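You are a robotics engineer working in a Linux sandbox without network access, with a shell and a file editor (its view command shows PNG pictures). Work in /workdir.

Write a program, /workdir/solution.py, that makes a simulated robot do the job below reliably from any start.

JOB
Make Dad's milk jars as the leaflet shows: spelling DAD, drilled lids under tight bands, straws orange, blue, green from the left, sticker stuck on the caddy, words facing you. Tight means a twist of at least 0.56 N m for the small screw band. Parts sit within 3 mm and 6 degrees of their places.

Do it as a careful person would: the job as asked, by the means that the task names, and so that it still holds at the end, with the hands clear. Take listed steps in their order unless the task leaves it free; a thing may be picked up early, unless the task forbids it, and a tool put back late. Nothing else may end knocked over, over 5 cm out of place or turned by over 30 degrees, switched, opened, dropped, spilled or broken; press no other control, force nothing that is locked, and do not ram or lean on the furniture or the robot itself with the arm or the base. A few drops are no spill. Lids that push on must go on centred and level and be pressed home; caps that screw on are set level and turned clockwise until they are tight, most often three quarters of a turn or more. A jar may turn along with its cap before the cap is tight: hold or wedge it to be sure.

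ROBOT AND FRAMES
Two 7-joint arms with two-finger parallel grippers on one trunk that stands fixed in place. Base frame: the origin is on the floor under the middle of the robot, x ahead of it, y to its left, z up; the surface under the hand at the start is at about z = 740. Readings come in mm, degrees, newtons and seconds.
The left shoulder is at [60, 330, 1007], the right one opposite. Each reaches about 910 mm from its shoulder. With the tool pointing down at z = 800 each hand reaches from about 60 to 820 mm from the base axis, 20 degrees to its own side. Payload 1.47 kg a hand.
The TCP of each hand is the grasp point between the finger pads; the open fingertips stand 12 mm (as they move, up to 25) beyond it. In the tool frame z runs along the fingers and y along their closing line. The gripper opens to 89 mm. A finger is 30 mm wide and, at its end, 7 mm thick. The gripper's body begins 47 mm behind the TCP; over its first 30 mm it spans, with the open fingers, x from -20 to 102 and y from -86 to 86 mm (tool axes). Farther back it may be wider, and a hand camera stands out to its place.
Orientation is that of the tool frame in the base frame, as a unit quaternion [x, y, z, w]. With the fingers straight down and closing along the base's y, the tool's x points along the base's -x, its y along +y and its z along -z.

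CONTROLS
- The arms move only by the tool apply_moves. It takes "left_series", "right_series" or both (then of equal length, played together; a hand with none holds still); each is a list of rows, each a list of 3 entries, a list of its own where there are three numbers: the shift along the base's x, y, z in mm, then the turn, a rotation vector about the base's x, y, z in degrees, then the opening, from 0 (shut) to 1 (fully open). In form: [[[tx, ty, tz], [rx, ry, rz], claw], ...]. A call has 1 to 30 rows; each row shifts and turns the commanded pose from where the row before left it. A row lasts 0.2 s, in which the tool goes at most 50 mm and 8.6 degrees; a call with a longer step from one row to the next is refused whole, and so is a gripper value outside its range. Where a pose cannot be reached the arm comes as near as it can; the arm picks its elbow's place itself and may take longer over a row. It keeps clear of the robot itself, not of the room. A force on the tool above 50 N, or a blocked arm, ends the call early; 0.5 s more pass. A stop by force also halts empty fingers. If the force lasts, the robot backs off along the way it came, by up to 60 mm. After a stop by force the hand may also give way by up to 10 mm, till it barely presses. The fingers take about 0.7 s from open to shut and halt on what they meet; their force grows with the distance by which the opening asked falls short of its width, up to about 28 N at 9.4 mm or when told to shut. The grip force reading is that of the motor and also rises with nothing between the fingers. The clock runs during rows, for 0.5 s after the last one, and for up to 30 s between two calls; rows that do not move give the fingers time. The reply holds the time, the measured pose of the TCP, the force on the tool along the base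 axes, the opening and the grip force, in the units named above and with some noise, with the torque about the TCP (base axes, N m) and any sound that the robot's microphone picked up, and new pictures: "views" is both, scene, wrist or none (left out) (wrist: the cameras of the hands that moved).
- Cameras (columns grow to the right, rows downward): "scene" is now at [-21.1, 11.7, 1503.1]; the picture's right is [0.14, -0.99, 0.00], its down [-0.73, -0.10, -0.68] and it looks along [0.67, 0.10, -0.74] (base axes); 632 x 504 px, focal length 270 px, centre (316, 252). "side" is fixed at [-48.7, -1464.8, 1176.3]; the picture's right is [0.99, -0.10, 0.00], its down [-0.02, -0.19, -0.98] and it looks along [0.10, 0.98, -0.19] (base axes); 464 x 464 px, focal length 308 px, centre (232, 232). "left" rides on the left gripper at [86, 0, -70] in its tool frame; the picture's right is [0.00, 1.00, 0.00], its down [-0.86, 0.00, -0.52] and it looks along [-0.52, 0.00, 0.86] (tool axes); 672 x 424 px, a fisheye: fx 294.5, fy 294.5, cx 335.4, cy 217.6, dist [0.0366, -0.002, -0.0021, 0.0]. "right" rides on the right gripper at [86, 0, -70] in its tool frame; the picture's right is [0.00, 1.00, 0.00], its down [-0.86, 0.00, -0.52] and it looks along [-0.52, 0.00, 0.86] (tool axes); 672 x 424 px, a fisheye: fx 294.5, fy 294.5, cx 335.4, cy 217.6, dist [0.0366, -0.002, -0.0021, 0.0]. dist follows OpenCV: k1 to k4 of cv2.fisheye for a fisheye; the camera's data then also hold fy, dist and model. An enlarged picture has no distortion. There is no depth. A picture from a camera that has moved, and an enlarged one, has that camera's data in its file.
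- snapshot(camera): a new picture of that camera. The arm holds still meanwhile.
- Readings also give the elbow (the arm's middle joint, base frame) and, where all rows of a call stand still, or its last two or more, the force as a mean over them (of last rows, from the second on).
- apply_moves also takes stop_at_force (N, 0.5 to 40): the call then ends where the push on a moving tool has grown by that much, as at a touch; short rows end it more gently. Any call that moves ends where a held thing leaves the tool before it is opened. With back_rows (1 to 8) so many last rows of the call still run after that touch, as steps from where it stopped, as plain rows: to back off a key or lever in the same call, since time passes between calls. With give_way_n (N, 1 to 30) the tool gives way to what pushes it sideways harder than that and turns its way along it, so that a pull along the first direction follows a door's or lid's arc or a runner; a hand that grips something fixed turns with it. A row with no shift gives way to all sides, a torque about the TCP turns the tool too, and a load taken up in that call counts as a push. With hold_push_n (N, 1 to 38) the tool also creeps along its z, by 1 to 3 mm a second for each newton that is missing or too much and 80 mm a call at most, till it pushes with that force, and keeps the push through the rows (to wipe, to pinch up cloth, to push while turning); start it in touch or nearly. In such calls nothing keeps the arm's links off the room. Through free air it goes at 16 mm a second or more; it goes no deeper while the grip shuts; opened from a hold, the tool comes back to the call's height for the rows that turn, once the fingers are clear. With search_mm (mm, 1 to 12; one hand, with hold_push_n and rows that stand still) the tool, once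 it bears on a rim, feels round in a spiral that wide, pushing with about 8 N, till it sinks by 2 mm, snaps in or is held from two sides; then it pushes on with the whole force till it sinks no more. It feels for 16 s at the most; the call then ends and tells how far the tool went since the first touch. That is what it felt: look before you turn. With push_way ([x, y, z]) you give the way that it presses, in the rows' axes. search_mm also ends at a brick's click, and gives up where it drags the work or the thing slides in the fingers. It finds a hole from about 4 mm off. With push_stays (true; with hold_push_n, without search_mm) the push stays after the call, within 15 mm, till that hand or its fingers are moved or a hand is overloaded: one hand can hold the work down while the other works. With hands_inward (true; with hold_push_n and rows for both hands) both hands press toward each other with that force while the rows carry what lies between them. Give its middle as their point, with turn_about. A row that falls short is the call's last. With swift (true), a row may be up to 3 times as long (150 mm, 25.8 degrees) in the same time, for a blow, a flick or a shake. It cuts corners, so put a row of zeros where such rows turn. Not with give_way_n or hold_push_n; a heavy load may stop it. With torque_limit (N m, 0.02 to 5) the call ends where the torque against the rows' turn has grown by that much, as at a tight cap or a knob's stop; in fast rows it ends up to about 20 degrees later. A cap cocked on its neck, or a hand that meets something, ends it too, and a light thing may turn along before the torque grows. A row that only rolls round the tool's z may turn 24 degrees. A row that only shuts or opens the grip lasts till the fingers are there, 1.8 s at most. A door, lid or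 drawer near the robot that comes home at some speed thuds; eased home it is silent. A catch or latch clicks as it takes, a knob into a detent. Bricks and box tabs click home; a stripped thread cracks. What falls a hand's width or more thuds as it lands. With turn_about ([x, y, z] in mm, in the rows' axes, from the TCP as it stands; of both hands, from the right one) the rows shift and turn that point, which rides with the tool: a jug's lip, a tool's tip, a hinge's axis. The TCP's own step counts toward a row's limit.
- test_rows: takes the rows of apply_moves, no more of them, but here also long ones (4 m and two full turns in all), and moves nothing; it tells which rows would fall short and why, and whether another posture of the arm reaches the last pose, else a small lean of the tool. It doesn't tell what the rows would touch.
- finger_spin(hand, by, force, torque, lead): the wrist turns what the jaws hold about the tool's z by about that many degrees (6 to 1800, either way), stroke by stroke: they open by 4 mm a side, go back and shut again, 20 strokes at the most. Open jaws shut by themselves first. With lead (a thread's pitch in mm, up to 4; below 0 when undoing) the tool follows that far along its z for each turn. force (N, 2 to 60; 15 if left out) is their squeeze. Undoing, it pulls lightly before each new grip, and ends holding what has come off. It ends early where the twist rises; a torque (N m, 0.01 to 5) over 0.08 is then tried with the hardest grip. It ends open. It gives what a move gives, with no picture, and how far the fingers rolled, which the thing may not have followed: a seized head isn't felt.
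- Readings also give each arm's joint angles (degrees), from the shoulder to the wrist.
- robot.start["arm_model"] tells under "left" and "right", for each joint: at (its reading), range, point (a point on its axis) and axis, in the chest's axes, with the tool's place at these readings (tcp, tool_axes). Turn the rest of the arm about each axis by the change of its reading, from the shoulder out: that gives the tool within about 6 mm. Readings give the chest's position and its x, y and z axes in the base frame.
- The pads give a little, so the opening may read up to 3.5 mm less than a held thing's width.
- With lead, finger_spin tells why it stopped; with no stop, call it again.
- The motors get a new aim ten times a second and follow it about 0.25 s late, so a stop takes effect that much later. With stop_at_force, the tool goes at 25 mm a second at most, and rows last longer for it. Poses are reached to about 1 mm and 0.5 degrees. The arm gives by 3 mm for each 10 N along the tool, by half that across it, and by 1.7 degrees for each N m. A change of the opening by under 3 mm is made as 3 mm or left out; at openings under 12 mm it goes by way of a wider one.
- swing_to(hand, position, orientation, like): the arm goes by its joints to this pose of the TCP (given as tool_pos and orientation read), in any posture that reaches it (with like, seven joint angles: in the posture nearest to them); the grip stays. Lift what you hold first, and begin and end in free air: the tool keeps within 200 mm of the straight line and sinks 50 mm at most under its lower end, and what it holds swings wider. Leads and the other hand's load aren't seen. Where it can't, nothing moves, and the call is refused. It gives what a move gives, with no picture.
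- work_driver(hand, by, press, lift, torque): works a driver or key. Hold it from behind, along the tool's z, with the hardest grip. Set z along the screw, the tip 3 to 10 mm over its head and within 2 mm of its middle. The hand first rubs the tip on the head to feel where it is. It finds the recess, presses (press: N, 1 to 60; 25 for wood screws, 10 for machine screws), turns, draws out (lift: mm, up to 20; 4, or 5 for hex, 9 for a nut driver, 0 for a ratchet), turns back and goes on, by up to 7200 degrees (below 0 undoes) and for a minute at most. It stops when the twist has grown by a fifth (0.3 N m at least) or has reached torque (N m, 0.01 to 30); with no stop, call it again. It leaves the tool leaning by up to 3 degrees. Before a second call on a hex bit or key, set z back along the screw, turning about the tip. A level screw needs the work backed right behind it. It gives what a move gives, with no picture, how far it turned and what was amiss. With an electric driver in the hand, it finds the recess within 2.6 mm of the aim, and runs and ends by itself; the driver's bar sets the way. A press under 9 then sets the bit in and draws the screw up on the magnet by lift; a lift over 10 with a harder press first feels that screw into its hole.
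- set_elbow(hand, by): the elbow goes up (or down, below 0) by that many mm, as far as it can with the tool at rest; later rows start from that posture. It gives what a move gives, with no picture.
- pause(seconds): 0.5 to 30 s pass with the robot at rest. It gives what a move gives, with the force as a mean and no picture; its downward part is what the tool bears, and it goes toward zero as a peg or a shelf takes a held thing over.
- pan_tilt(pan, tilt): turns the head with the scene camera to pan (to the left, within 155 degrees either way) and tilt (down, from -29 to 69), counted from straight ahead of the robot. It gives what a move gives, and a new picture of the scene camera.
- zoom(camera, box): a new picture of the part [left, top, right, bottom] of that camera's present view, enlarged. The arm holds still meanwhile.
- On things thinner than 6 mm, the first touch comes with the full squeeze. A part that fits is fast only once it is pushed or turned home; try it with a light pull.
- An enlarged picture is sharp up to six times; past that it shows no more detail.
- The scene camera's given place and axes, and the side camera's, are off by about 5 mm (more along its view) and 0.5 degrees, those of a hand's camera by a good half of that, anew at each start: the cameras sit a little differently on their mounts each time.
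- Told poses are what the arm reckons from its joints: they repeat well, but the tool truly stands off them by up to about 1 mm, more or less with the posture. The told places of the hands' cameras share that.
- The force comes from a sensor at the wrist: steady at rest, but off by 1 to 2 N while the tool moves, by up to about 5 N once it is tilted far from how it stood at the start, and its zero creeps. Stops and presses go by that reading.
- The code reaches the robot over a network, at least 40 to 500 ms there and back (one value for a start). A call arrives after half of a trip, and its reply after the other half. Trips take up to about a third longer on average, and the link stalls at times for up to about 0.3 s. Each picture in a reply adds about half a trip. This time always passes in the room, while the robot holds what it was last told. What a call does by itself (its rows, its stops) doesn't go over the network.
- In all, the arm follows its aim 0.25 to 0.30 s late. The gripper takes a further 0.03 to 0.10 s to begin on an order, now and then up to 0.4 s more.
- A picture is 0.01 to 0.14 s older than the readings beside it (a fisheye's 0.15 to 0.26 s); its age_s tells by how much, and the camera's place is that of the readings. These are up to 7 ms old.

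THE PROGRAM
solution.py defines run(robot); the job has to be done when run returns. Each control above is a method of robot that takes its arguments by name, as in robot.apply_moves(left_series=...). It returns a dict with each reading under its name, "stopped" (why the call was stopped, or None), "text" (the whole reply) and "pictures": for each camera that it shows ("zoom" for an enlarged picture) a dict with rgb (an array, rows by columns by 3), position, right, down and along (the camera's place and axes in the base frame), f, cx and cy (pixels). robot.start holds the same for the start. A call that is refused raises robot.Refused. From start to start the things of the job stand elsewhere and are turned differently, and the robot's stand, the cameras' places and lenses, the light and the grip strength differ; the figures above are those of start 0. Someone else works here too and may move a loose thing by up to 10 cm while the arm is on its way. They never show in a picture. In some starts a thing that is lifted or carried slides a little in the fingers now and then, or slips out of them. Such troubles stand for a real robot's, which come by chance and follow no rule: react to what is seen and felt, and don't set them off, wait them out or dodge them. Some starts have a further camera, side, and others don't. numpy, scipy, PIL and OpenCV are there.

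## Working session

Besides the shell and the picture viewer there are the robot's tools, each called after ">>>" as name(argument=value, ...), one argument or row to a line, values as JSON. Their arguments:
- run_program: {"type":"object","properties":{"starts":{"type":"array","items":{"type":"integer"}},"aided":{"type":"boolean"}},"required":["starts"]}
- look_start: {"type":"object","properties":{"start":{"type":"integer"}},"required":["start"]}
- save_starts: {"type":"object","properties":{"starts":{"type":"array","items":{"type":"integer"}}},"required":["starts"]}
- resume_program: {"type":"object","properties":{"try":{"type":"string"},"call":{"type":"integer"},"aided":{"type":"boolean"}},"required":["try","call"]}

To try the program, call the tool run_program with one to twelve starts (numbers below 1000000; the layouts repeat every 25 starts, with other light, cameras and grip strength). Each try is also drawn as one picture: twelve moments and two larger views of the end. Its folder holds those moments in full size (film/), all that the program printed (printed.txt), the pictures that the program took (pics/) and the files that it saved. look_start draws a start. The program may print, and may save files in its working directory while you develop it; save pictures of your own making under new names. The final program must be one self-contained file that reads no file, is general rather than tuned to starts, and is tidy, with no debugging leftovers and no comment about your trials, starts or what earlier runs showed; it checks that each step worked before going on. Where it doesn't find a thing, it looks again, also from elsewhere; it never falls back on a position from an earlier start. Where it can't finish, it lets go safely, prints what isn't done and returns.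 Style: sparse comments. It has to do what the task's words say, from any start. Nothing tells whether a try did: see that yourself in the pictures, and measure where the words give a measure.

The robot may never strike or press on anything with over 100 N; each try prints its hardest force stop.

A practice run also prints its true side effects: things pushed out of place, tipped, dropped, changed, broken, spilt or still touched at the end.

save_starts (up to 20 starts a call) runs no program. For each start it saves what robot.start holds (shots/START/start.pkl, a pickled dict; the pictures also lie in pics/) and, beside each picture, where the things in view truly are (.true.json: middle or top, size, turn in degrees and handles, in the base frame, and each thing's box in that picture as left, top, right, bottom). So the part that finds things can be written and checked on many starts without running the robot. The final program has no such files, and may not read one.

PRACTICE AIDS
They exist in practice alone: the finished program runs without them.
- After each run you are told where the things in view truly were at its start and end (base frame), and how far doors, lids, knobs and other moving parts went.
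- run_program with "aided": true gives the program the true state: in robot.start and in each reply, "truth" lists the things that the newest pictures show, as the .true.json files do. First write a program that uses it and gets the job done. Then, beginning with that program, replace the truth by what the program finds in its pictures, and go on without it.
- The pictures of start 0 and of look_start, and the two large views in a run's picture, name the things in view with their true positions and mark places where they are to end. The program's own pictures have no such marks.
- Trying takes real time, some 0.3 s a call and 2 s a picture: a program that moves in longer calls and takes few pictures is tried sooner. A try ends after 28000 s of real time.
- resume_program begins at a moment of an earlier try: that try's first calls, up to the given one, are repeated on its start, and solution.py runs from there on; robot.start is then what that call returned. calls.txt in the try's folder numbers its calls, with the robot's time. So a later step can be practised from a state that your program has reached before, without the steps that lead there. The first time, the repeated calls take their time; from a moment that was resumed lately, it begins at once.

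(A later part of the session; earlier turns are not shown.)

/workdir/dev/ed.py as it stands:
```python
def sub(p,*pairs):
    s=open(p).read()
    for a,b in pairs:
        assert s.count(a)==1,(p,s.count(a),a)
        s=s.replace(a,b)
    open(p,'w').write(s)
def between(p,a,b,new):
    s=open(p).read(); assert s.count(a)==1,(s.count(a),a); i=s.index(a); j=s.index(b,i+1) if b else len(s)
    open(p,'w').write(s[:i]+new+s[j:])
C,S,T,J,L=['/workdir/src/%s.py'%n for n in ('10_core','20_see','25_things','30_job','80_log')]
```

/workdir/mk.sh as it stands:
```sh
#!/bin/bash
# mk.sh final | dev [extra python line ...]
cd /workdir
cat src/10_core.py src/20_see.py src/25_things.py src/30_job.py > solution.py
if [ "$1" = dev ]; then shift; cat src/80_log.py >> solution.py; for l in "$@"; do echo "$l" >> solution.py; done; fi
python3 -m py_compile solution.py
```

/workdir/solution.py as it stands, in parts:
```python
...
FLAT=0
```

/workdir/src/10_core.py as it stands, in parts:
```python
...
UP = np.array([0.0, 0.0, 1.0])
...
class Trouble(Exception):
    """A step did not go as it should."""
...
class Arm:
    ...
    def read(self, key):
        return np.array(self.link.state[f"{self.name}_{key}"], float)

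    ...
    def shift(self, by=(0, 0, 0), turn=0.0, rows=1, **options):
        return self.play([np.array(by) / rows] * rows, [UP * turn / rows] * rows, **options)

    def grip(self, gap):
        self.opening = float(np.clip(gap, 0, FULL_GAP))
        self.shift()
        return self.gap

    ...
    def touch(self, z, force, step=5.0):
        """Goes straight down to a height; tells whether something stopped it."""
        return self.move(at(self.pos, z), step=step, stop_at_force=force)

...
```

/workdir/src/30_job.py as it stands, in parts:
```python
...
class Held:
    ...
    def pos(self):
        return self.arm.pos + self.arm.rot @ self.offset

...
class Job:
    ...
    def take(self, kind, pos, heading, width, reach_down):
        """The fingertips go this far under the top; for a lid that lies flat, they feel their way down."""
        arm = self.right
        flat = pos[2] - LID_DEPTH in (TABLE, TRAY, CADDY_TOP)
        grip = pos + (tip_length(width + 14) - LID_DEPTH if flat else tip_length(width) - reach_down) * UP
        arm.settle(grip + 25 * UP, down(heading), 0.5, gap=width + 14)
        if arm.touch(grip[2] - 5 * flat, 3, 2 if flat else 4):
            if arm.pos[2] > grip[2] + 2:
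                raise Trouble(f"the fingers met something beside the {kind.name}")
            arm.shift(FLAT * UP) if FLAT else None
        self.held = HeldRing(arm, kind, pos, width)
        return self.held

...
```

>>> resume_program(
  try="050_start128",
  call=426,
  aided=true,
)

```text
start 128: the program ran to its end; ended at 943 s after 202 calls; force stops 0; side effects: none; picture: runs/051_start128/film.png
truly, at the start (base frame, mm): oak jar caddy middle [576.0, 12.0, 757.0], turned 32.0 degrees; small mason jar middle [592.0, 321.0, 793.0], turned -88.0 degrees; small drilled lid middle [660.0, -185.0, 759.0], turned -90.0 degrees; striped straw middle [757.0, 306.0, 825.0], turned -88.0 degrees; small mason jar middle [609.0, 228.0, 793.0], turned -88.0 degrees; small drilled lid middle [660.0, -277.0, 759.0], turned -90.0 degrees; striped straw middle [754.0, 426.0, 825.0], turned -88.0 degrees; small mason jar middle [599.0, 414.0, 793.0], turned -88.0 degrees; small drilled lid middle [660.0, -369.0, 759.0], turned -90.0 degrees; striped straw middle [755.0, 366.0, 825.0], turned -88.0 degrees; speech bubble sticker middle [570.0, -261.0, 786.0], turned -90.0 degrees; small screw band middle [747.0, -185.0, 753.0], turned -90.0 degrees; small screw band middle [747.0, -369.0, 753.0], turned -90.0 degrees; small screw band middle [747.0, -277.0, 753.0], turned -90.0 degrees; jar tray middle [652.0, 323.0, 760.0], turned -88.0 degrees
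truly, at the end (base frame, mm): oak jar caddy middle [429.0, -4.0, 757.0], turned -91.0 degrees; small mason jar middle [455.0, -79.0, 799.0], turned -90.0 degrees; small drilled lid middle [457.0, 70.0, 847.0], turned -90.0 degrees; striped straw middle [757.0, 306.0, 825.0], turned -88.0 degrees; small mason jar middle [455.0, -4.0, 799.0], turned -91.0 degrees; small drilled lid middle [455.0, -79.0, 847.0], turned 135.0 degrees; striped straw middle [754.0, 426.0, 825.0], turned -88.0 degrees; small mason jar middle [456.0, 70.0, 799.0], turned -91.0 degrees; small drilled lid middle [455.0, -4.0, 847.0], turned -90.0 degrees; striped straw middle [755.0, 366.0, 825.0], turned -88.0 degrees; speech bubble sticker middle [396.0, -4.0, 774.0], turned -91.0 degrees; small screw band middle [748.0, -185.0, 753.0], turned -90.0 degrees; small screw band middle [748.0, -369.0, 753.0], turned -90.0 degrees; small screw band middle [748.0, -277.0, 753.0], turned -90.0 degrees; lid tray middle [656.0, -280.0, 763.0], turned -90.0 degrees
lid 3: the lid is not in the hand
lid 3: the fingers met something beside the lid
lid 3: the right hand was stopped: stopped in row 3 (right hand): the held thing left the tool; the commanded pose is now the measured one
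lid 3: the lid is not in the hand
```

```bash
cd /workdir; d=runs/051_start128; grep -v 'caddy\|retake' $d/say.txt | cut -c1-230; grep 'take' $d/moves.txt | grep -v retake | cut -c1-230 | head -60
```

```text
#429 1027s ===== lid 3 time 663.9
#430 1030s PLAN {('lid 3', 'place_lid.fetch', 3): 'drop'}
#432 1033s place_lid.fetch.examine.see lid 0.75 [ 662.41 -276.81  761.9 ] yaw 0.0 tilt 0.0 true [661.0, -277.0] yaw -90 tilt 0 z [758.0, 761.0]
#435 1037s place_lid.fetch.examine.look_down.see lid 0.83 [ 662.42 -276.79  761.76] yaw 0.0 tilt 0.0 true [661.0, -277.0] yaw -90 tilt 0 z [758.0, 761.0]
#438 1041s    place_lid.fetch.take right [662.3, -276.7, 778.7] F [-0.2, 0.1, 0.2] T [0.0, -0.02, 0.0] gap 60.5 
#442 1050s place_lid.fetch.take.__init__ lid 0.64 [ 664.01 -276.93  761.36] yaw 0.0 tilt 0.0 true [662.0, -277.0] yaw -90 tilt 0 z [758.0, 761.0]
#445 1061s INJECT drop ('lid 3', 'place_lid.fetch') [453.2, -202.6, 821.7]
#447 1066s TROUBLE place_lid.fetch.feel the lid is not in the hand
#469 1103s place_lid.fetch.examine.see lid 0.84 [ 452.8  -202.35  743.66] yaw 0.0 tilt 0.0 true [451.0, -202.0] yaw -90 tilt 0 z [740.0, 743.0]
#472 1107s place_lid.fetch.examine.look_down.see lid 0.91 [ 452.94 -202.68  744.68] yaw 0.0 tilt 0.0 true [451.0, -202.0] yaw -90 tilt 0 z [740.0, 743.0]
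#480 1120s    place_lid.fetch.take right [452.4, -203.0, 771.3] F [-0.3, -1.2, 0.9] T [0.18, -0.01, 0.03] gap 60.9 stopped in row 14 (right hand): the force on the tool changed by as mu
#480 1120s TROUBLE place_lid.fetch.take the fingers met something beside the lid
#503 1162s survey lid 0.91(448,-199) 0.58(462,-85) 0.58(755,-183) 0.58(462,75) 0.56(412,13) 0.55(754,-277)
#507 1170s place_lid.fetch.examine.see lid 0.81 [ 452.67 -202.03  743.97] yaw 0.0 tilt 0.0 true [451.0, -202.0] yaw -90 tilt 0 z [740.0, 743.0]
#510 1175s place_lid.fetch.examine.look_down.see lid 0.91 [ 452.88 -201.83  744.51] yaw 0.0 tilt 0.0 true [451.0, -202.0] yaw -90 tilt 0 z [740.0, 743.0]
#515 1185s    place_lid.fetch.take right [453.0, -201.7, 761.1] F [-0.5, -0.1, 0.9] T [0.0, -0.04, 0.0] gap 60.9 stopped in row 19 (right hand): the force on the tool changed by as mu
#519 1193s place_lid.fetch.take.__init__ lid 0.75 [ 453.79 -199.92  743.91] yaw 0.0 tilt 0.0 true [453.0, -201.0] yaw -90 tilt 0 z [740.0, 743.0]
#524 1206s    place_lid right [454.1, -202.3, 895.8] F [-0.3, -0.2, -0.1] T [0.04, -0.04, 0.0] gap 0.0 stopped in row 3 (right hand): the held thing left the tool; the comma
#524 1206s TROUBLE place_lid the right hand was stopped: stopped in row 3 (right hand): the held thing left the tool; the commanded pose is now the measured one
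#547 1252s place_lid.fetch.examine.see lid 0.87 [ 458.46 -196.28  744.19] yaw 0.0 tilt 0.0 true [458.0, -197.0] yaw -92 tilt 0 z [740.0, 743.0]
#550 1255s place_lid.fetch.examine.look_down.see lid 0.91 [ 458.45 -195.71  744.66] yaw 0.0 tilt 0.0 true [458.0, -197.0] yaw -92 tilt 0 z [740.0, 743.0]
#553 1263s    place_lid.fetch.take right [458.6, -196.0, 761.0] F [0.2, -0.2, 0.7] T [0.05, 0.02, 0.0] gap 60.9 stopped in row 19 (right hand): the force on the tool changed by as mu
#557 1272s place_lid.fetch.take.__init__ lid 0.74 [ 457.8  -197.06  744.4 ] yaw 0.0 tilt 0.0 true [458.0, -197.0] yaw -90 tilt 0 z [740.0, 743.0]
#566 1311s place_lid.look_down.see jar 0.71 [456.54 -78.09 812.35] yaw 0.0 tilt 0.0 true [455.0, -79.0] yaw -90 tilt 0 z [752.0, 847.0]
#567 1313s place_lid.look lid 0.73 [ 458.28 -154.19  875.89] yaw -135.1 tilt 0.7 true [457.0, -154.0] yaw 135 tilt 0 z [873.0, 876.0]
#567 1313s place_lid held lid [-0.55  0.39 19.7 ] slide [-0.3  0.   1.7] tilt 0.4 pos [ 457.22 -156.63  877.3 ] true [457.0, -154.0] yaw 135 tilt 0 z [873.0, 876.0]
#575 1334s    place_lid.lower right [456.5, -78.6, 870.7] F [0.0, -0.3, 1.0] T [0.03, 0.0, 0.0] gap 45.1 stopped in row 7 (right hand): the force on the tool changed by as muc
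#580 1341s place_lid.look_down.see lid 0.56 [458.18 -75.67 850.5 ] yaw 0.0 tilt 0.0 true [457.0, -76.0] yaw 135 tilt 2 z [846.0, 850.0]
#583 1347s    place_lid.take right [458.7, -76.3, 868.3] F [0.4, 0.1, 0.5] T [-0.01, 0.07, 0.01] gap 62.4 
#585 1353s TROUBLE place_lid.take.__init__.__init__.feel the lid is not in the hand
#588 1363s    let_go right [458.9, -76.6, 883.1] F [0.3, -0.2, 0.6] T [0.04, 0.03, -0.01] gap 0.0 stopped in row 3 (right hand): the held thing left the tool; the comma
#619 1428s place_lid.look_down.see jar 0.71 [456.56 -78.01 812.47] yaw 0.0 tilt 0.0 true [455.0, -79.0] yaw -90 tilt 0 z [752.0, 847.0]
#620 1429s place_lid held lid [ 0.55  1.84 19.2 ] slide [0. 0. 0.] tilt 0.2 pos [ 457.85 -155.23  877.69] true [456.0, -156.0] yaw 135 tilt 1 z [873.0, 877.0]
#623 1441s    place_lid.lower right [454.9, -78.5, 870.0] F [-0.1, 0.2, 0.5] T [-0.02, 0.05, 0.0] gap 45.1 stopped in row 7 (right hand): the force on the tool changed by as muc
#628 1447s place_lid.look_down.see lid 0.60 [456.43 -78.93 850.06] yaw 0.0 tilt 0.0 true [455.0, -79.0] yaw 135 tilt 0 z [846.0, 849.0]
#436 673.1 place_lid.fetch.take apply_moves r n3 d[-0.18 78.11 -5.18] r[-0.16  0.    0.16] g60.8  -> [662.5, -276.4, 803.8] F [0.0, -0.4, 0.5] T [0.05, 0.0, 0.0] g 60.5 j [  2  37   3  93  -3  50 -83] 
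#437 674.3 place_lid.fetch.take pause r  {'seconds': 0.5} -> [662.4, -276.7, 803.9] F [0.0, -0.3, 0.4] T [0.04, 0.0, -0.01] g 60.5 j [  2  37   3  93  -3  50 -83] 
#438 677.0 place_lid.fetch.take apply_moves r n10 d[  0.     0.   -24.88] r[0. 0. 0.] g60.8 {'stop_at_force': 3} -> [662.3, -276.7, 778.7] F [-0.2, 0.1, 0.2] T [0.0, -0.02, 0.0] g 60.5 j [  2  39   3  94  -3  47 -83] 
#439 678.2 place_lid.fetch.take.__init__.__init__ pause r  {'seconds': 0.5} -> [662.4, -276.7, 779.0] F [-0.1, 0.0, 0.3] T [0.0, -0.01, -0.01] g 60.5 j [  2  39   3  94  -3  47 -83] 
#440 679.9 place_lid.fetch.take.__init__.__init__ apply_moves r n1 d[0. 0. 0.] r[0. 0. 0.] g0.0  -> [662.4, -276.7, 779.0] F [-0.2, 0.2, 0.2] T [-0.02, -0.02, 0.0] g 46.8 j [  2  39   3  94  -3  47 -83] 
#441 681.1 place_lid.fetch.take.__init__ pause r  {'seconds': 0.5} -> [662.4, -276.7, 779.0] F [-0.3, 0.1, 0.2] T [-0.01, -0.03, 0.0] g 46.8 j [  2  39   3  94  -3  47 -83] 
#442 681.1 place_lid.fetch.take.__init__ zoom r  {'camera': 'right'}
#473 724.4 place_lid.fetch.take apply_moves r n5 d[   0.94   76.92 -105.  ] r[ 0.  0. -0.] g60.8  -> [453.3, -203.6, 785.4] F [0.1, -0.1, 0.5] T [0.01, 0.0, 0.0] g 60.9 j [ 21   9  -3 141   1  30 -73] 
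#474 725.6 place_lid.fetch.take pause r  {'seconds': 0.5} -> [453.3, -204.0, 785.4] F [0.2, -0.3, 0.2] T [0.05, 0.02, -0.01] g 60.9 j [ 21   9  -3 141   1  30 -73] 
#475 726.5 place_lid.fetch.take apply_moves r n1 d[-0.36  1.32  0.2 ] r[0. 0. 0.] g60.8  -> [452.5, -202.9, 785.4] F [-0.2, -0.3, 0.4] T [0.04, -0.03, -0.01] g 60.9 j [ 21   9  -3 141   1  30 -73] 
#476 727.7 place_lid.fetch.take pause r  {'seconds': 0.5} -> [452.5, -203.0, 785.4] F [-0.2, -0.4, 0.4] T [0.06, -0.02, -0.01] g 60.9 j [ 21   9  -3 141   1  30 -73] 
#477 728.6 place_lid.fetch.take apply_moves r n1 d[0.44 0.32 0.2 ] r[0. 0. 0.] g60.8  -> [453.0, -201.8, 786.3] F [-0.1, 0.1, -0.2] T [-0.01, -0.03, 0.0] g 60.9 j [ 21   9  -3 141   1  31 -73] 
#478 729.8 place_lid.fetch.take pause r  {'seconds': 0.5} -> [453.4, -202.3, 786.1] F [-0.2, 0.1, 0.1] T [-0.02, -0.03, -0.01] g 60.9 j [ 21   9  -3 141   1  31 -73] 
#479 730.7 place_lid.fetch.take apply_moves r n1 d[-0.46 -0.38 -0.5 ] r[0. 0. 0.] g60.8  -> [452.3, -202.1, 785.1] F [0.1, 0.1, 0.4] T [0.0, 0.03, 0.0] g 60.9 j [ 21   9  -3 141   1  30 -73] 
#480 734.1 place_lid.fetch.take apply_moves r n23 d[  0.   0. -30.] r[0. 0. 0.] g60.8 {'stop_at_force': 3} -> [452.4, -203.0, 771.3] F [-0.3, -1.2, 0.9] T [0.18, -0.01, 0.03] g 60.9 j [ 21  11  -3 141   2  28 -73] stopped in row 1
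#511 775.5 place_lid.fetch.take apply_moves r n5 d[ -55.22   55.87 -104.7 ] r[0.04 0.11 0.03] g60.8  -> [452.5, -200.7, 785.5] F [0.4, -0.2, 0.4] T [0.04, 0.05, 0.0] g 60.9 j [  39    9  -20  141    6   30 -121] 
#512 776.7 place_lid.fetch.take pause r  {'seconds': 0.5} -> [452.6, -200.9, 785.5] F [0.2, -0.1, 0.3] T [0.02, 0.02, 0.0] g 60.9 j [  39    9  -20  141    6   30 -121] 
#513 777.6 place_lid.fetch.take apply_moves r n1 d[ 0.28 -0.93  0.1 ] r[0. 0. 0.] g60.8  -> [452.5, -202.1, 785.5] F [0.2, -0.2, 0.4] T [0.03, 0.04, 0.0] g 60.9 j [  38    9  -20  141    6   30 -122] 
#514 778.8 place_lid.fetch.take pause r  {'seconds': 0.5} -> [452.5, -202.0, 785.5] F [0.0, -0.2, 0.3] T [0.03, 0.01, -0.01] g 60.9 j [  38    9  -20  141    6   30 -122] 
#515 783.3 place_lid.fetch.take apply_moves r n23 d[  0.    0.  -29.9] r[0. 0. 0.] g60.8 {'stop_at_force': 3} -> [453.0, -201.7, 761.1] F [-0.5, -0.1, 0.9] T [0.0, -0.04, 0.0] g 60.9 j [  40   14  -21  141   11   27 -125] stopped 
#516 784.5 place_lid.fetch.take.__init__.__init__ pause r  {'seconds': 0.5} -> [453.0, -201.7, 761.1] F [-0.2, -0.2, 0.6] T [0.01, -0.01, 0.0] g 60.9 j [  40   14  -21  141   11   27 -125] 
#517 786.2 place_lid.fetch.take.__init__.__init__ apply_moves r n1 d[0. 0. 0.] r[0. 0. 0.] g0.0  -> [454.0, -201.7, 763.6] F [-0.8, -1.2, 7.0] T [-0.03, 0.09, 0.03] g 45.1 j [  40   14  -21  140   11   27 -125] 
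#518 787.4 place_lid.fetch.take.__init__ pause r  {'seconds': 0.5} -> [454.0, -201.7, 763.6] F [-0.7, -1.2, 6.9] T [-0.03, 0.09, 0.0] g 45.1 j [  40   14  -21  140   11   27 -125] 
#519 787.4 place_lid.fetch.take.__init__ zoom r  {'camera': 'right'}
#551 835.9 place_lid.fetch.take apply_moves r n5 d[ -55.35  -54.71 -104.5 ] r[-0.02 -0.26  0.08] g60.8  -> [458.3, -196.4, 786.1] F [0.0, 0.1, 0.5] T [0.0, 0.01, 0.0] g 60.9 j [ 18  10   0 139   0  31 154] 
#552 837.0 place_lid.fetch.take pause r  {'seconds': 0.5} -> [458.3, -196.1, 786.0] F [0.2, 0.1, 0.5] T [0.0, 0.04, 0.0] g 60.9 j [ 19  10   0 139   0  31 154] 
#553 841.5 place_lid.fetch.take apply_moves r n23 d[  0.    0.  -30.4] r[0. 0. 0.] g60.8 {'stop_at_force': 3} -> [458.6, -196.0, 761.0] F [0.2, -0.2, 0.7] T [0.05, 0.02, 0.0] g 60.9 j [ 19  14   0 140   0  27 154] stopped in row 1
#554 842.6 place_lid.fetch.take.__init__.__init__ pause r  {'seconds': 0.5} -> [458.5, -196.1, 761.0] F [0.2, -0.2, 0.6] T [0.05, 0.04, 0.0] g 60.9 j [ 19  14   0 140   0  27 154] 
#555 844.5 place_lid.fetch.take.__init__.__init__ apply_moves r n1 d[0. 0. 0.] r[0. 0. 0.] g0.0  -> [459.6, -195.8, 763.8] F [-0.9, 1.1, 6.4] T [-0.03, 0.13, -0.03] g 45.1 j [ 18  14   0 139   0  27 154] 
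#556 845.7 place_lid.fetch.take.__init__ pause r  {'seconds': 0.5} -> [459.6, -195.8, 763.8] F [-0.9, 0.9, 6.2] T [0.0, 0.11, -0.03] g 45.1 j [ 18  14   0 139   0  27 154] 
#557 845.7 place_lid.fetch.take.__init__ zoom r  {'camera': 'right'}
#581 881.9 place_lid.take apply_moves r n3 d[ 1.78 79.93 -4.28] r[0.24 0.08 0.16] g60.8  -> [458.0, -75.9, 892.4] F [0.2, -0.2, 0.5] T [0.05, 0.02, 0.0] g 62.4 j [ 28   6   5 123   0  51 -57] 
#582 883.0 place_lid.take pause r  {'seconds': 0.5} -> [458.0, -75.9, 892.4] F [0.1, -0.1, 0.5] T [0.02, 0.02, 0.0] g 62.4 j [ 28   6   5 123   0  51 -57] 
#583 885.8 place_lid.take apply_moves r n10 d[  0.     0.   -24.38] r[0. 0. 0.] g60.8 {'stop_at_force': 3} -> [458.7, -76.3, 868.3] F [0.4, 0.1, 0.5] T [-0.01, 0.07, 0.01] g 62.4 j [ 28   8   5 125  -1  47 -57] 
#584 886.9 place_lid.take.__init__.__init__ pause r  {'seconds': 0.5} -> [458.8, -76.2, 868.5] F [0.5, 0.1, 0.5] T [-0.02, 0.08, 0.01] g 62.4 j [ 28   8   5 125  -1  47 -57] 
#585 889.1 place_lid.take.__init__.__init__ apply_moves r n1 d[0. 0. 0.] r[0. 0. 0.] g0.0  -> [460.2, -75.0, 874.0] F [-0.6, 0.4, 8.6] T [0.06, 0.01, 0.0] g 0.0 j [ 28   8   5 124  -1  48 -57] 
```

```bash
cd /workdir; cat > /tmp/e3.py <<'EOF'
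exec(open('/workdir/dev/ed.py').read())
sub(J,
('''        if arm.touch(grip[2] - 5 * flat, 3, 2 if flat else 4):
            if arm.pos[2] > grip[2] + 2:
                raise Trouble(f"the fingers met something beside the {kind.name}")
            arm.shift(FLAT * UP) if FLAT else None
''','''        if arm.touch(grip[2] - 5 * flat, 3, 2 if flat else 4) and arm.pos[2] > grip[2] + 2:
            raise Trouble(f"the fingers met something beside the {kind.name}")
'''))
EOF
python3 /tmp/e3.py; ./mk.sh final; python3 dev/lint.py; ./mk.sh dev "$(cat dev/inj.py)" "UNTIL='lid 1'" "PLAN={('jar 1','place_jar.carry',4):'drop', ('jar 3','place_jar.carry',2):'drop'}"; grep PLAN runs/050_start{67,123}/say.txt | cut -c1-200
```

```text
unused local spot search
unused local score search
unused local around scan
unused local letter examine_jar
unused globals []
unknown attrs []
unread attrs []
uncalled []
long lines []
runs/050_start67/say.txt:#5 11s PLAN {('jar 1', 'place_jar.carry', 4): 'drop', ('lid 2', 'place_lid.bring', 1): 'drop', ('band 2', 'place_band.seat.bring', 2): 'drop', ('tightening band 1', 'tighten',
runs/050_start123/say.txt:#5 14s PLAN {('jar 1', 'place_jar.carry', 4): 'drop', ('lid 2', 'place_lid.bring', 1): 'drop', ('band 2', 'place_band.seat.bring', 2): 'drop', ('tightening band 1', 'tighten'
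```

>>> run_program(
  starts=[67,123,72,128],
  aided=true,
)

```text
start 67: the program ran to its end; ended at 796 s after 448 calls; force stops 0; side effects: none; picture: runs/052_start67/film.png
truly, at the start (base frame, mm): oak jar caddy middle [617.0, 48.0, 757.0], turned 178.0 degrees; small mason jar middle [583.0, 317.0, 793.0], turned -84.0 degrees; small drilled lid middle [660.0, -185.0, 759.0], turned -90.0 degrees; striped straw middle [749.0, 315.0, 825.0], turned -84.0 degrees; small mason jar middle [608.0, 227.0, 793.0], turned -84.0 degrees; small drilled lid middle [660.0, -277.0, 759.0], turned -90.0 degrees; striped straw middle [736.0, 435.0, 825.0], turned -84.0 degrees; small mason jar middle [545.0, 418.0, 793.0], turned 103.0 degrees; small drilled lid middle [660.0, -369.0, 759.0], turned -90.0 degrees; striped straw middle [743.0, 375.0, 825.0], turned -84.0 degrees; speech bubble sticker middle [570.0, -261.0, 786.0], turned -90.0 degrees; small screw band middle [747.0, -185.0, 753.0], turned -90.0 degrees; small screw band middle [747.0, -369.0, 753.0], turned -90.0 degrees; small screw band middle [747.0, -277.0, 753.0], turned -90.0 degrees; jar tray middle [642.0, 324.0, 760.0], turned -84.0 degrees
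truly, at the end (base frame, mm): oak jar caddy middle [429.0, -5.0, 757.0], turned -90.0 degrees; small mason jar middle [455.0, 69.0, 799.0], turned -90.0 degrees; small drilled lid middle [660.0, -185.0, 759.0], turned -90.0 degrees; striped straw middle [749.0, 315.0, 825.0], turned -84.0 degrees; small mason jar middle [454.0, -5.0, 799.0], turned -90.0 degrees; small drilled lid middle [660.0, -277.0, 759.0], turned -90.0 degrees; striped straw middle [736.0, 435.0, 825.0], turned -84.0 degrees; small mason jar middle [455.0, -78.0, 799.0], turned -91.0 degrees; small drilled lid middle [660.0, -369.0, 759.0], turned -90.0 degrees; striped straw middle [743.0, 375.0, 825.0], turned -84.0 degrees; speech bubble sticker middle [394.0, -5.0, 774.0], turned -91.0 degrees; small screw band middle [747.0, -185.0, 753.0], turned -90.0 degrees; small screw band middle [747.0, -369.0, 753.0], turned -90.0 degrees; small screw band middle [747.0, -277.0, 753.0], turned -90.0 degrees
jar 1: the jar has slipped
jar 3: the jar has slipped

start 123: the program ran to its end; ended at 671 s after 394 calls; force stops 0; side effects: none; picture: runs/052_start123/film.png
truly, at the start (base frame, mm): oak jar caddy middle [585.0, 19.0, 757.0], turned -112.0 degrees; small mason jar middle [595.0, 320.0, 793.0], turned -90.0 degrees; small drilled lid middle [653.0, -197.0, 759.0], turned -90.0 degrees; striped straw middle [760.0, 300.0, 825.0], turned -90.0 degrees; small mason jar middle [610.0, 227.0, 793.0], turned -90.0 degrees; small drilled lid middle [652.0, -289.0, 759.0], turned -90.0 degrees; striped straw middle [760.0, 420.0, 825.0], turned -90.0 degrees; small mason jar middle [605.0, 413.0, 793.0], turned -90.0 degrees; small drilled lid middle [652.0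, -381.0, 759.0], turned -90.0 degrees; striped straw middle [760.0, 360.0, 825.0], turned -90.0 degrees; speech bubble sticker middle [562.0, -272.0, 786.0], turned -90.0 degrees; small screw band middle [740.0, -197.0, 753.0], turned -90.0 degrees; small screw band middle [739.0, -381.0, 753.0], turned -90.0 degrees; small screw band middle [739.0, -289.0, 753.0], turned -90.0 degrees
truly, at the end (base frame, mm): oak jar caddy middle [428.0, -5.0, 757.0], turned -90.0 degrees; small mason jar middle [454.0, -79.0, 799.0], turned -90.0 degrees; small drilled lid middle [653.0, -197.0, 759.0], turned -90.0 degrees; striped straw middle [760.0, 300.0, 825.0], turned -90.0 degrees; small mason jar middle [454.0, -5.0, 799.0], turned -92.0 degrees; small drilled lid middle [652.0, -289.0, 759.0], turned -90.0 degrees; striped straw middle [760.0, 420.0, 825.0], turned -90.0 degrees; small mason jar middle [453.0, 70.0, 799.0], turned -90.0 degrees; small drilled lid middle [652.0, -381.0, 759.0], turned -90.0 degrees; striped straw middle [760.0, 360.0, 825.0], turned -90.0 degrees; speech bubble sticker middle [392.0, -5.0, 774.0], turned -92.0 degrees; small screw band middle [740.0, -197.0, 753.0], turned -90.0 degrees; small screw band middle [739.0, -381.0, 753.0], turned -90.0 degrees; small screw band middle [739.0, -289.0, 753.0], turned -90.0 degrees
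jar 1: the jar has slipped
jar 3: the jar has slipped

start 72: the program ran to its end; ended at 558 s after 372 calls; force stops 0; side effects: none; picture: runs/052_start72/film.png
truly, at the start (base frame, mm): oak jar caddy middle [658.0, 38.0, 757.0], turned 162.0 degrees; small mason jar middle [595.0, 320.0, 793.0], turned -90.0 degrees; small drilled lid middle [660.0, -185.0, 759.0], turned -90.0 degrees; striped straw middle [760.0, 300.0, 825.0], turned -90.0 degrees; small mason jar middle [610.0, 227.0, 793.0], turned -90.0 degrees; small drilled lid middle [660.0, -277.0, 759.0], turned -90.0 degrees; striped straw middle [760.0, 420.0, 825.0], turned -90.0 degrees; small mason jar middle [586.0, 432.0, 793.0], turned -124.0 degrees; small drilled lid middle [660.0, -369.0, 759.0], turned -90.0 degrees; striped straw middle [760.0, 360.0, 825.0], turned -90.0 degrees; speech bubble sticker middle [570.0, -260.0, 786.0], turned -90.0 degrees; small screw band middle [747.0, -185.0, 753.0], turned -90.0 degrees; small screw band middle [747.0, -369.0, 753.0], turned -90.0 degrees; small screw band middle [747.0, -277.0, 753.0], turned -90.0 degrees; lid tray middle [655.0, -280.0, 763.0], turned -90.0 degrees
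truly, at the end (base frame, mm): oak jar caddy middle [428.0, -4.0, 757.0], turned -90.0 degrees; small mason jar middle [454.0, 69.0, 799.0], turned -90.0 degrees; small drilled lid middle [660.0, -185.0, 759.0], turned -90.0 degrees; striped straw middle [760.0, 300.0, 825.0], turned -90.0 degrees; small mason jar middle [453.0, -3.0, 799.0], turned -92.0 degrees; small drilled lid middle [660.0, -277.0, 759.0], turned -90.0 degrees; striped straw middle [760.0, 420.0, 825.0], turned -90.0 degrees; small mason jar middle [454.0, -77.0, 799.0], turned -89.0 degrees; small drilled lid middle [660.0, -369.0, 759.0], turned -90.0 degrees; striped straw middle [760.0, 360.0, 825.0], turned -90.0 degrees; speech bubble sticker middle [396.0, -4.0, 774.0], turned -89.0 degrees; small screw band middle [747.0, -185.0, 753.0], turned -90.0 degrees; small screw band middle [747.0, -369.0, 753.0], turned -90.0 degrees; small screw band middle [747.0, -277.0, 753.0], turned -90.0 degrees
jar 1: the jar has slipped
jar 3: the jar has slipped

start 128: the program ran to its end; ended at 668 s after 429 calls; force stops 0; side effects: none; picture: runs/052_start128/film.png
truly, at the start (base frame, mm): oak jar caddy middle [576.0, 12.0, 757.0], turned 32.0 degrees; small mason jar middle [592.0, 321.0, 793.0], turned -88.0 degrees; small drilled lid middle [660.0, -185.0, 759.0], turned -90.0 degrees; striped straw middle [757.0, 306.0, 825.0], turned -88.0 degrees; small mason jar middle [609.0, 228.0, 793.0], turned -88.0 degrees; small drilled lid middle [660.0, -277.0, 759.0], turned -90.0 degrees; striped straw middle [754.0, 426.0, 825.0], turned -88.0 degrees; small mason jar middle [599.0, 414.0, 793.0], turned -88.0 degrees; small drilled lid middle [660.0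, -369.0, 759.0], turned -90.0 degrees; striped straw middle [755.0, 366.0, 825.0], turned -88.0 degrees; speech bubble sticker middle [570.0, -261.0, 786.0], turned -90.0 degrees; small screw band middle [747.0, -185.0, 753.0], turned -90.0 degrees; small screw band middle [747.0, -369.0, 753.0], turned -90.0 degrees; small screw band middle [747.0, -277.0, 753.0], turned -90.0 degrees; jar tray middle [652.0, 323.0, 760.0], turned -88.0 degrees
truly, at the end (base frame, mm): oak jar caddy middle [428.0, -5.0, 757.0], turned -90.0 degrees; small mason jar middle [455.0, -78.0, 799.0], turned -90.0 degrees; small drilled lid middle [660.0, -185.0, 759.0], turned -90.0 degrees; striped straw middle [757.0, 306.0, 825.0], turned -88.0 degrees; small mason jar middle [454.0, -4.0, 799.0], turned -91.0 degrees; small drilled lid middle [660.0, -277.0, 759.0], turned -90.0 degrees; striped straw middle [754.0, 426.0, 825.0], turned -88.0 degrees; small mason jar middle [455.0, 70.0, 799.0], turned -91.0 degrees; small drilled lid middle [660.0, -369.0, 759.0], turned -90.0 degrees; striped straw middle [755.0, 366.0, 825.0], turned -88.0 degrees; speech bubble sticker middle [395.0, -4.0, 774.0], turned -91.0 degrees; small screw band middle [747.0, -185.0, 753.0], turned -90.0 degrees; small screw band middle [747.0, -369.0, 753.0], turned -90.0 degrees; small screw band middle [747.0, -277.0, 753.0], turned -90.0 degrees
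jar 1: the jar has slipped
jar 3: the jar has slipped
```

```bash
cd /workdir; ./mk.sh final; python3 dev/lint.py; wc -l solution.py; grep -n "DEV\|say(\|open(" solution.py; md5sum solution.py
```

```text
unused local spot search
unused local score search
unused local around scan
unused local letter examine_jar
unused globals []
unknown attrs []
unread attrs []
uncalled []
long lines []
1427 solution.py
9e83635abc36617e12c4162b6500a4fd  solution.py
```

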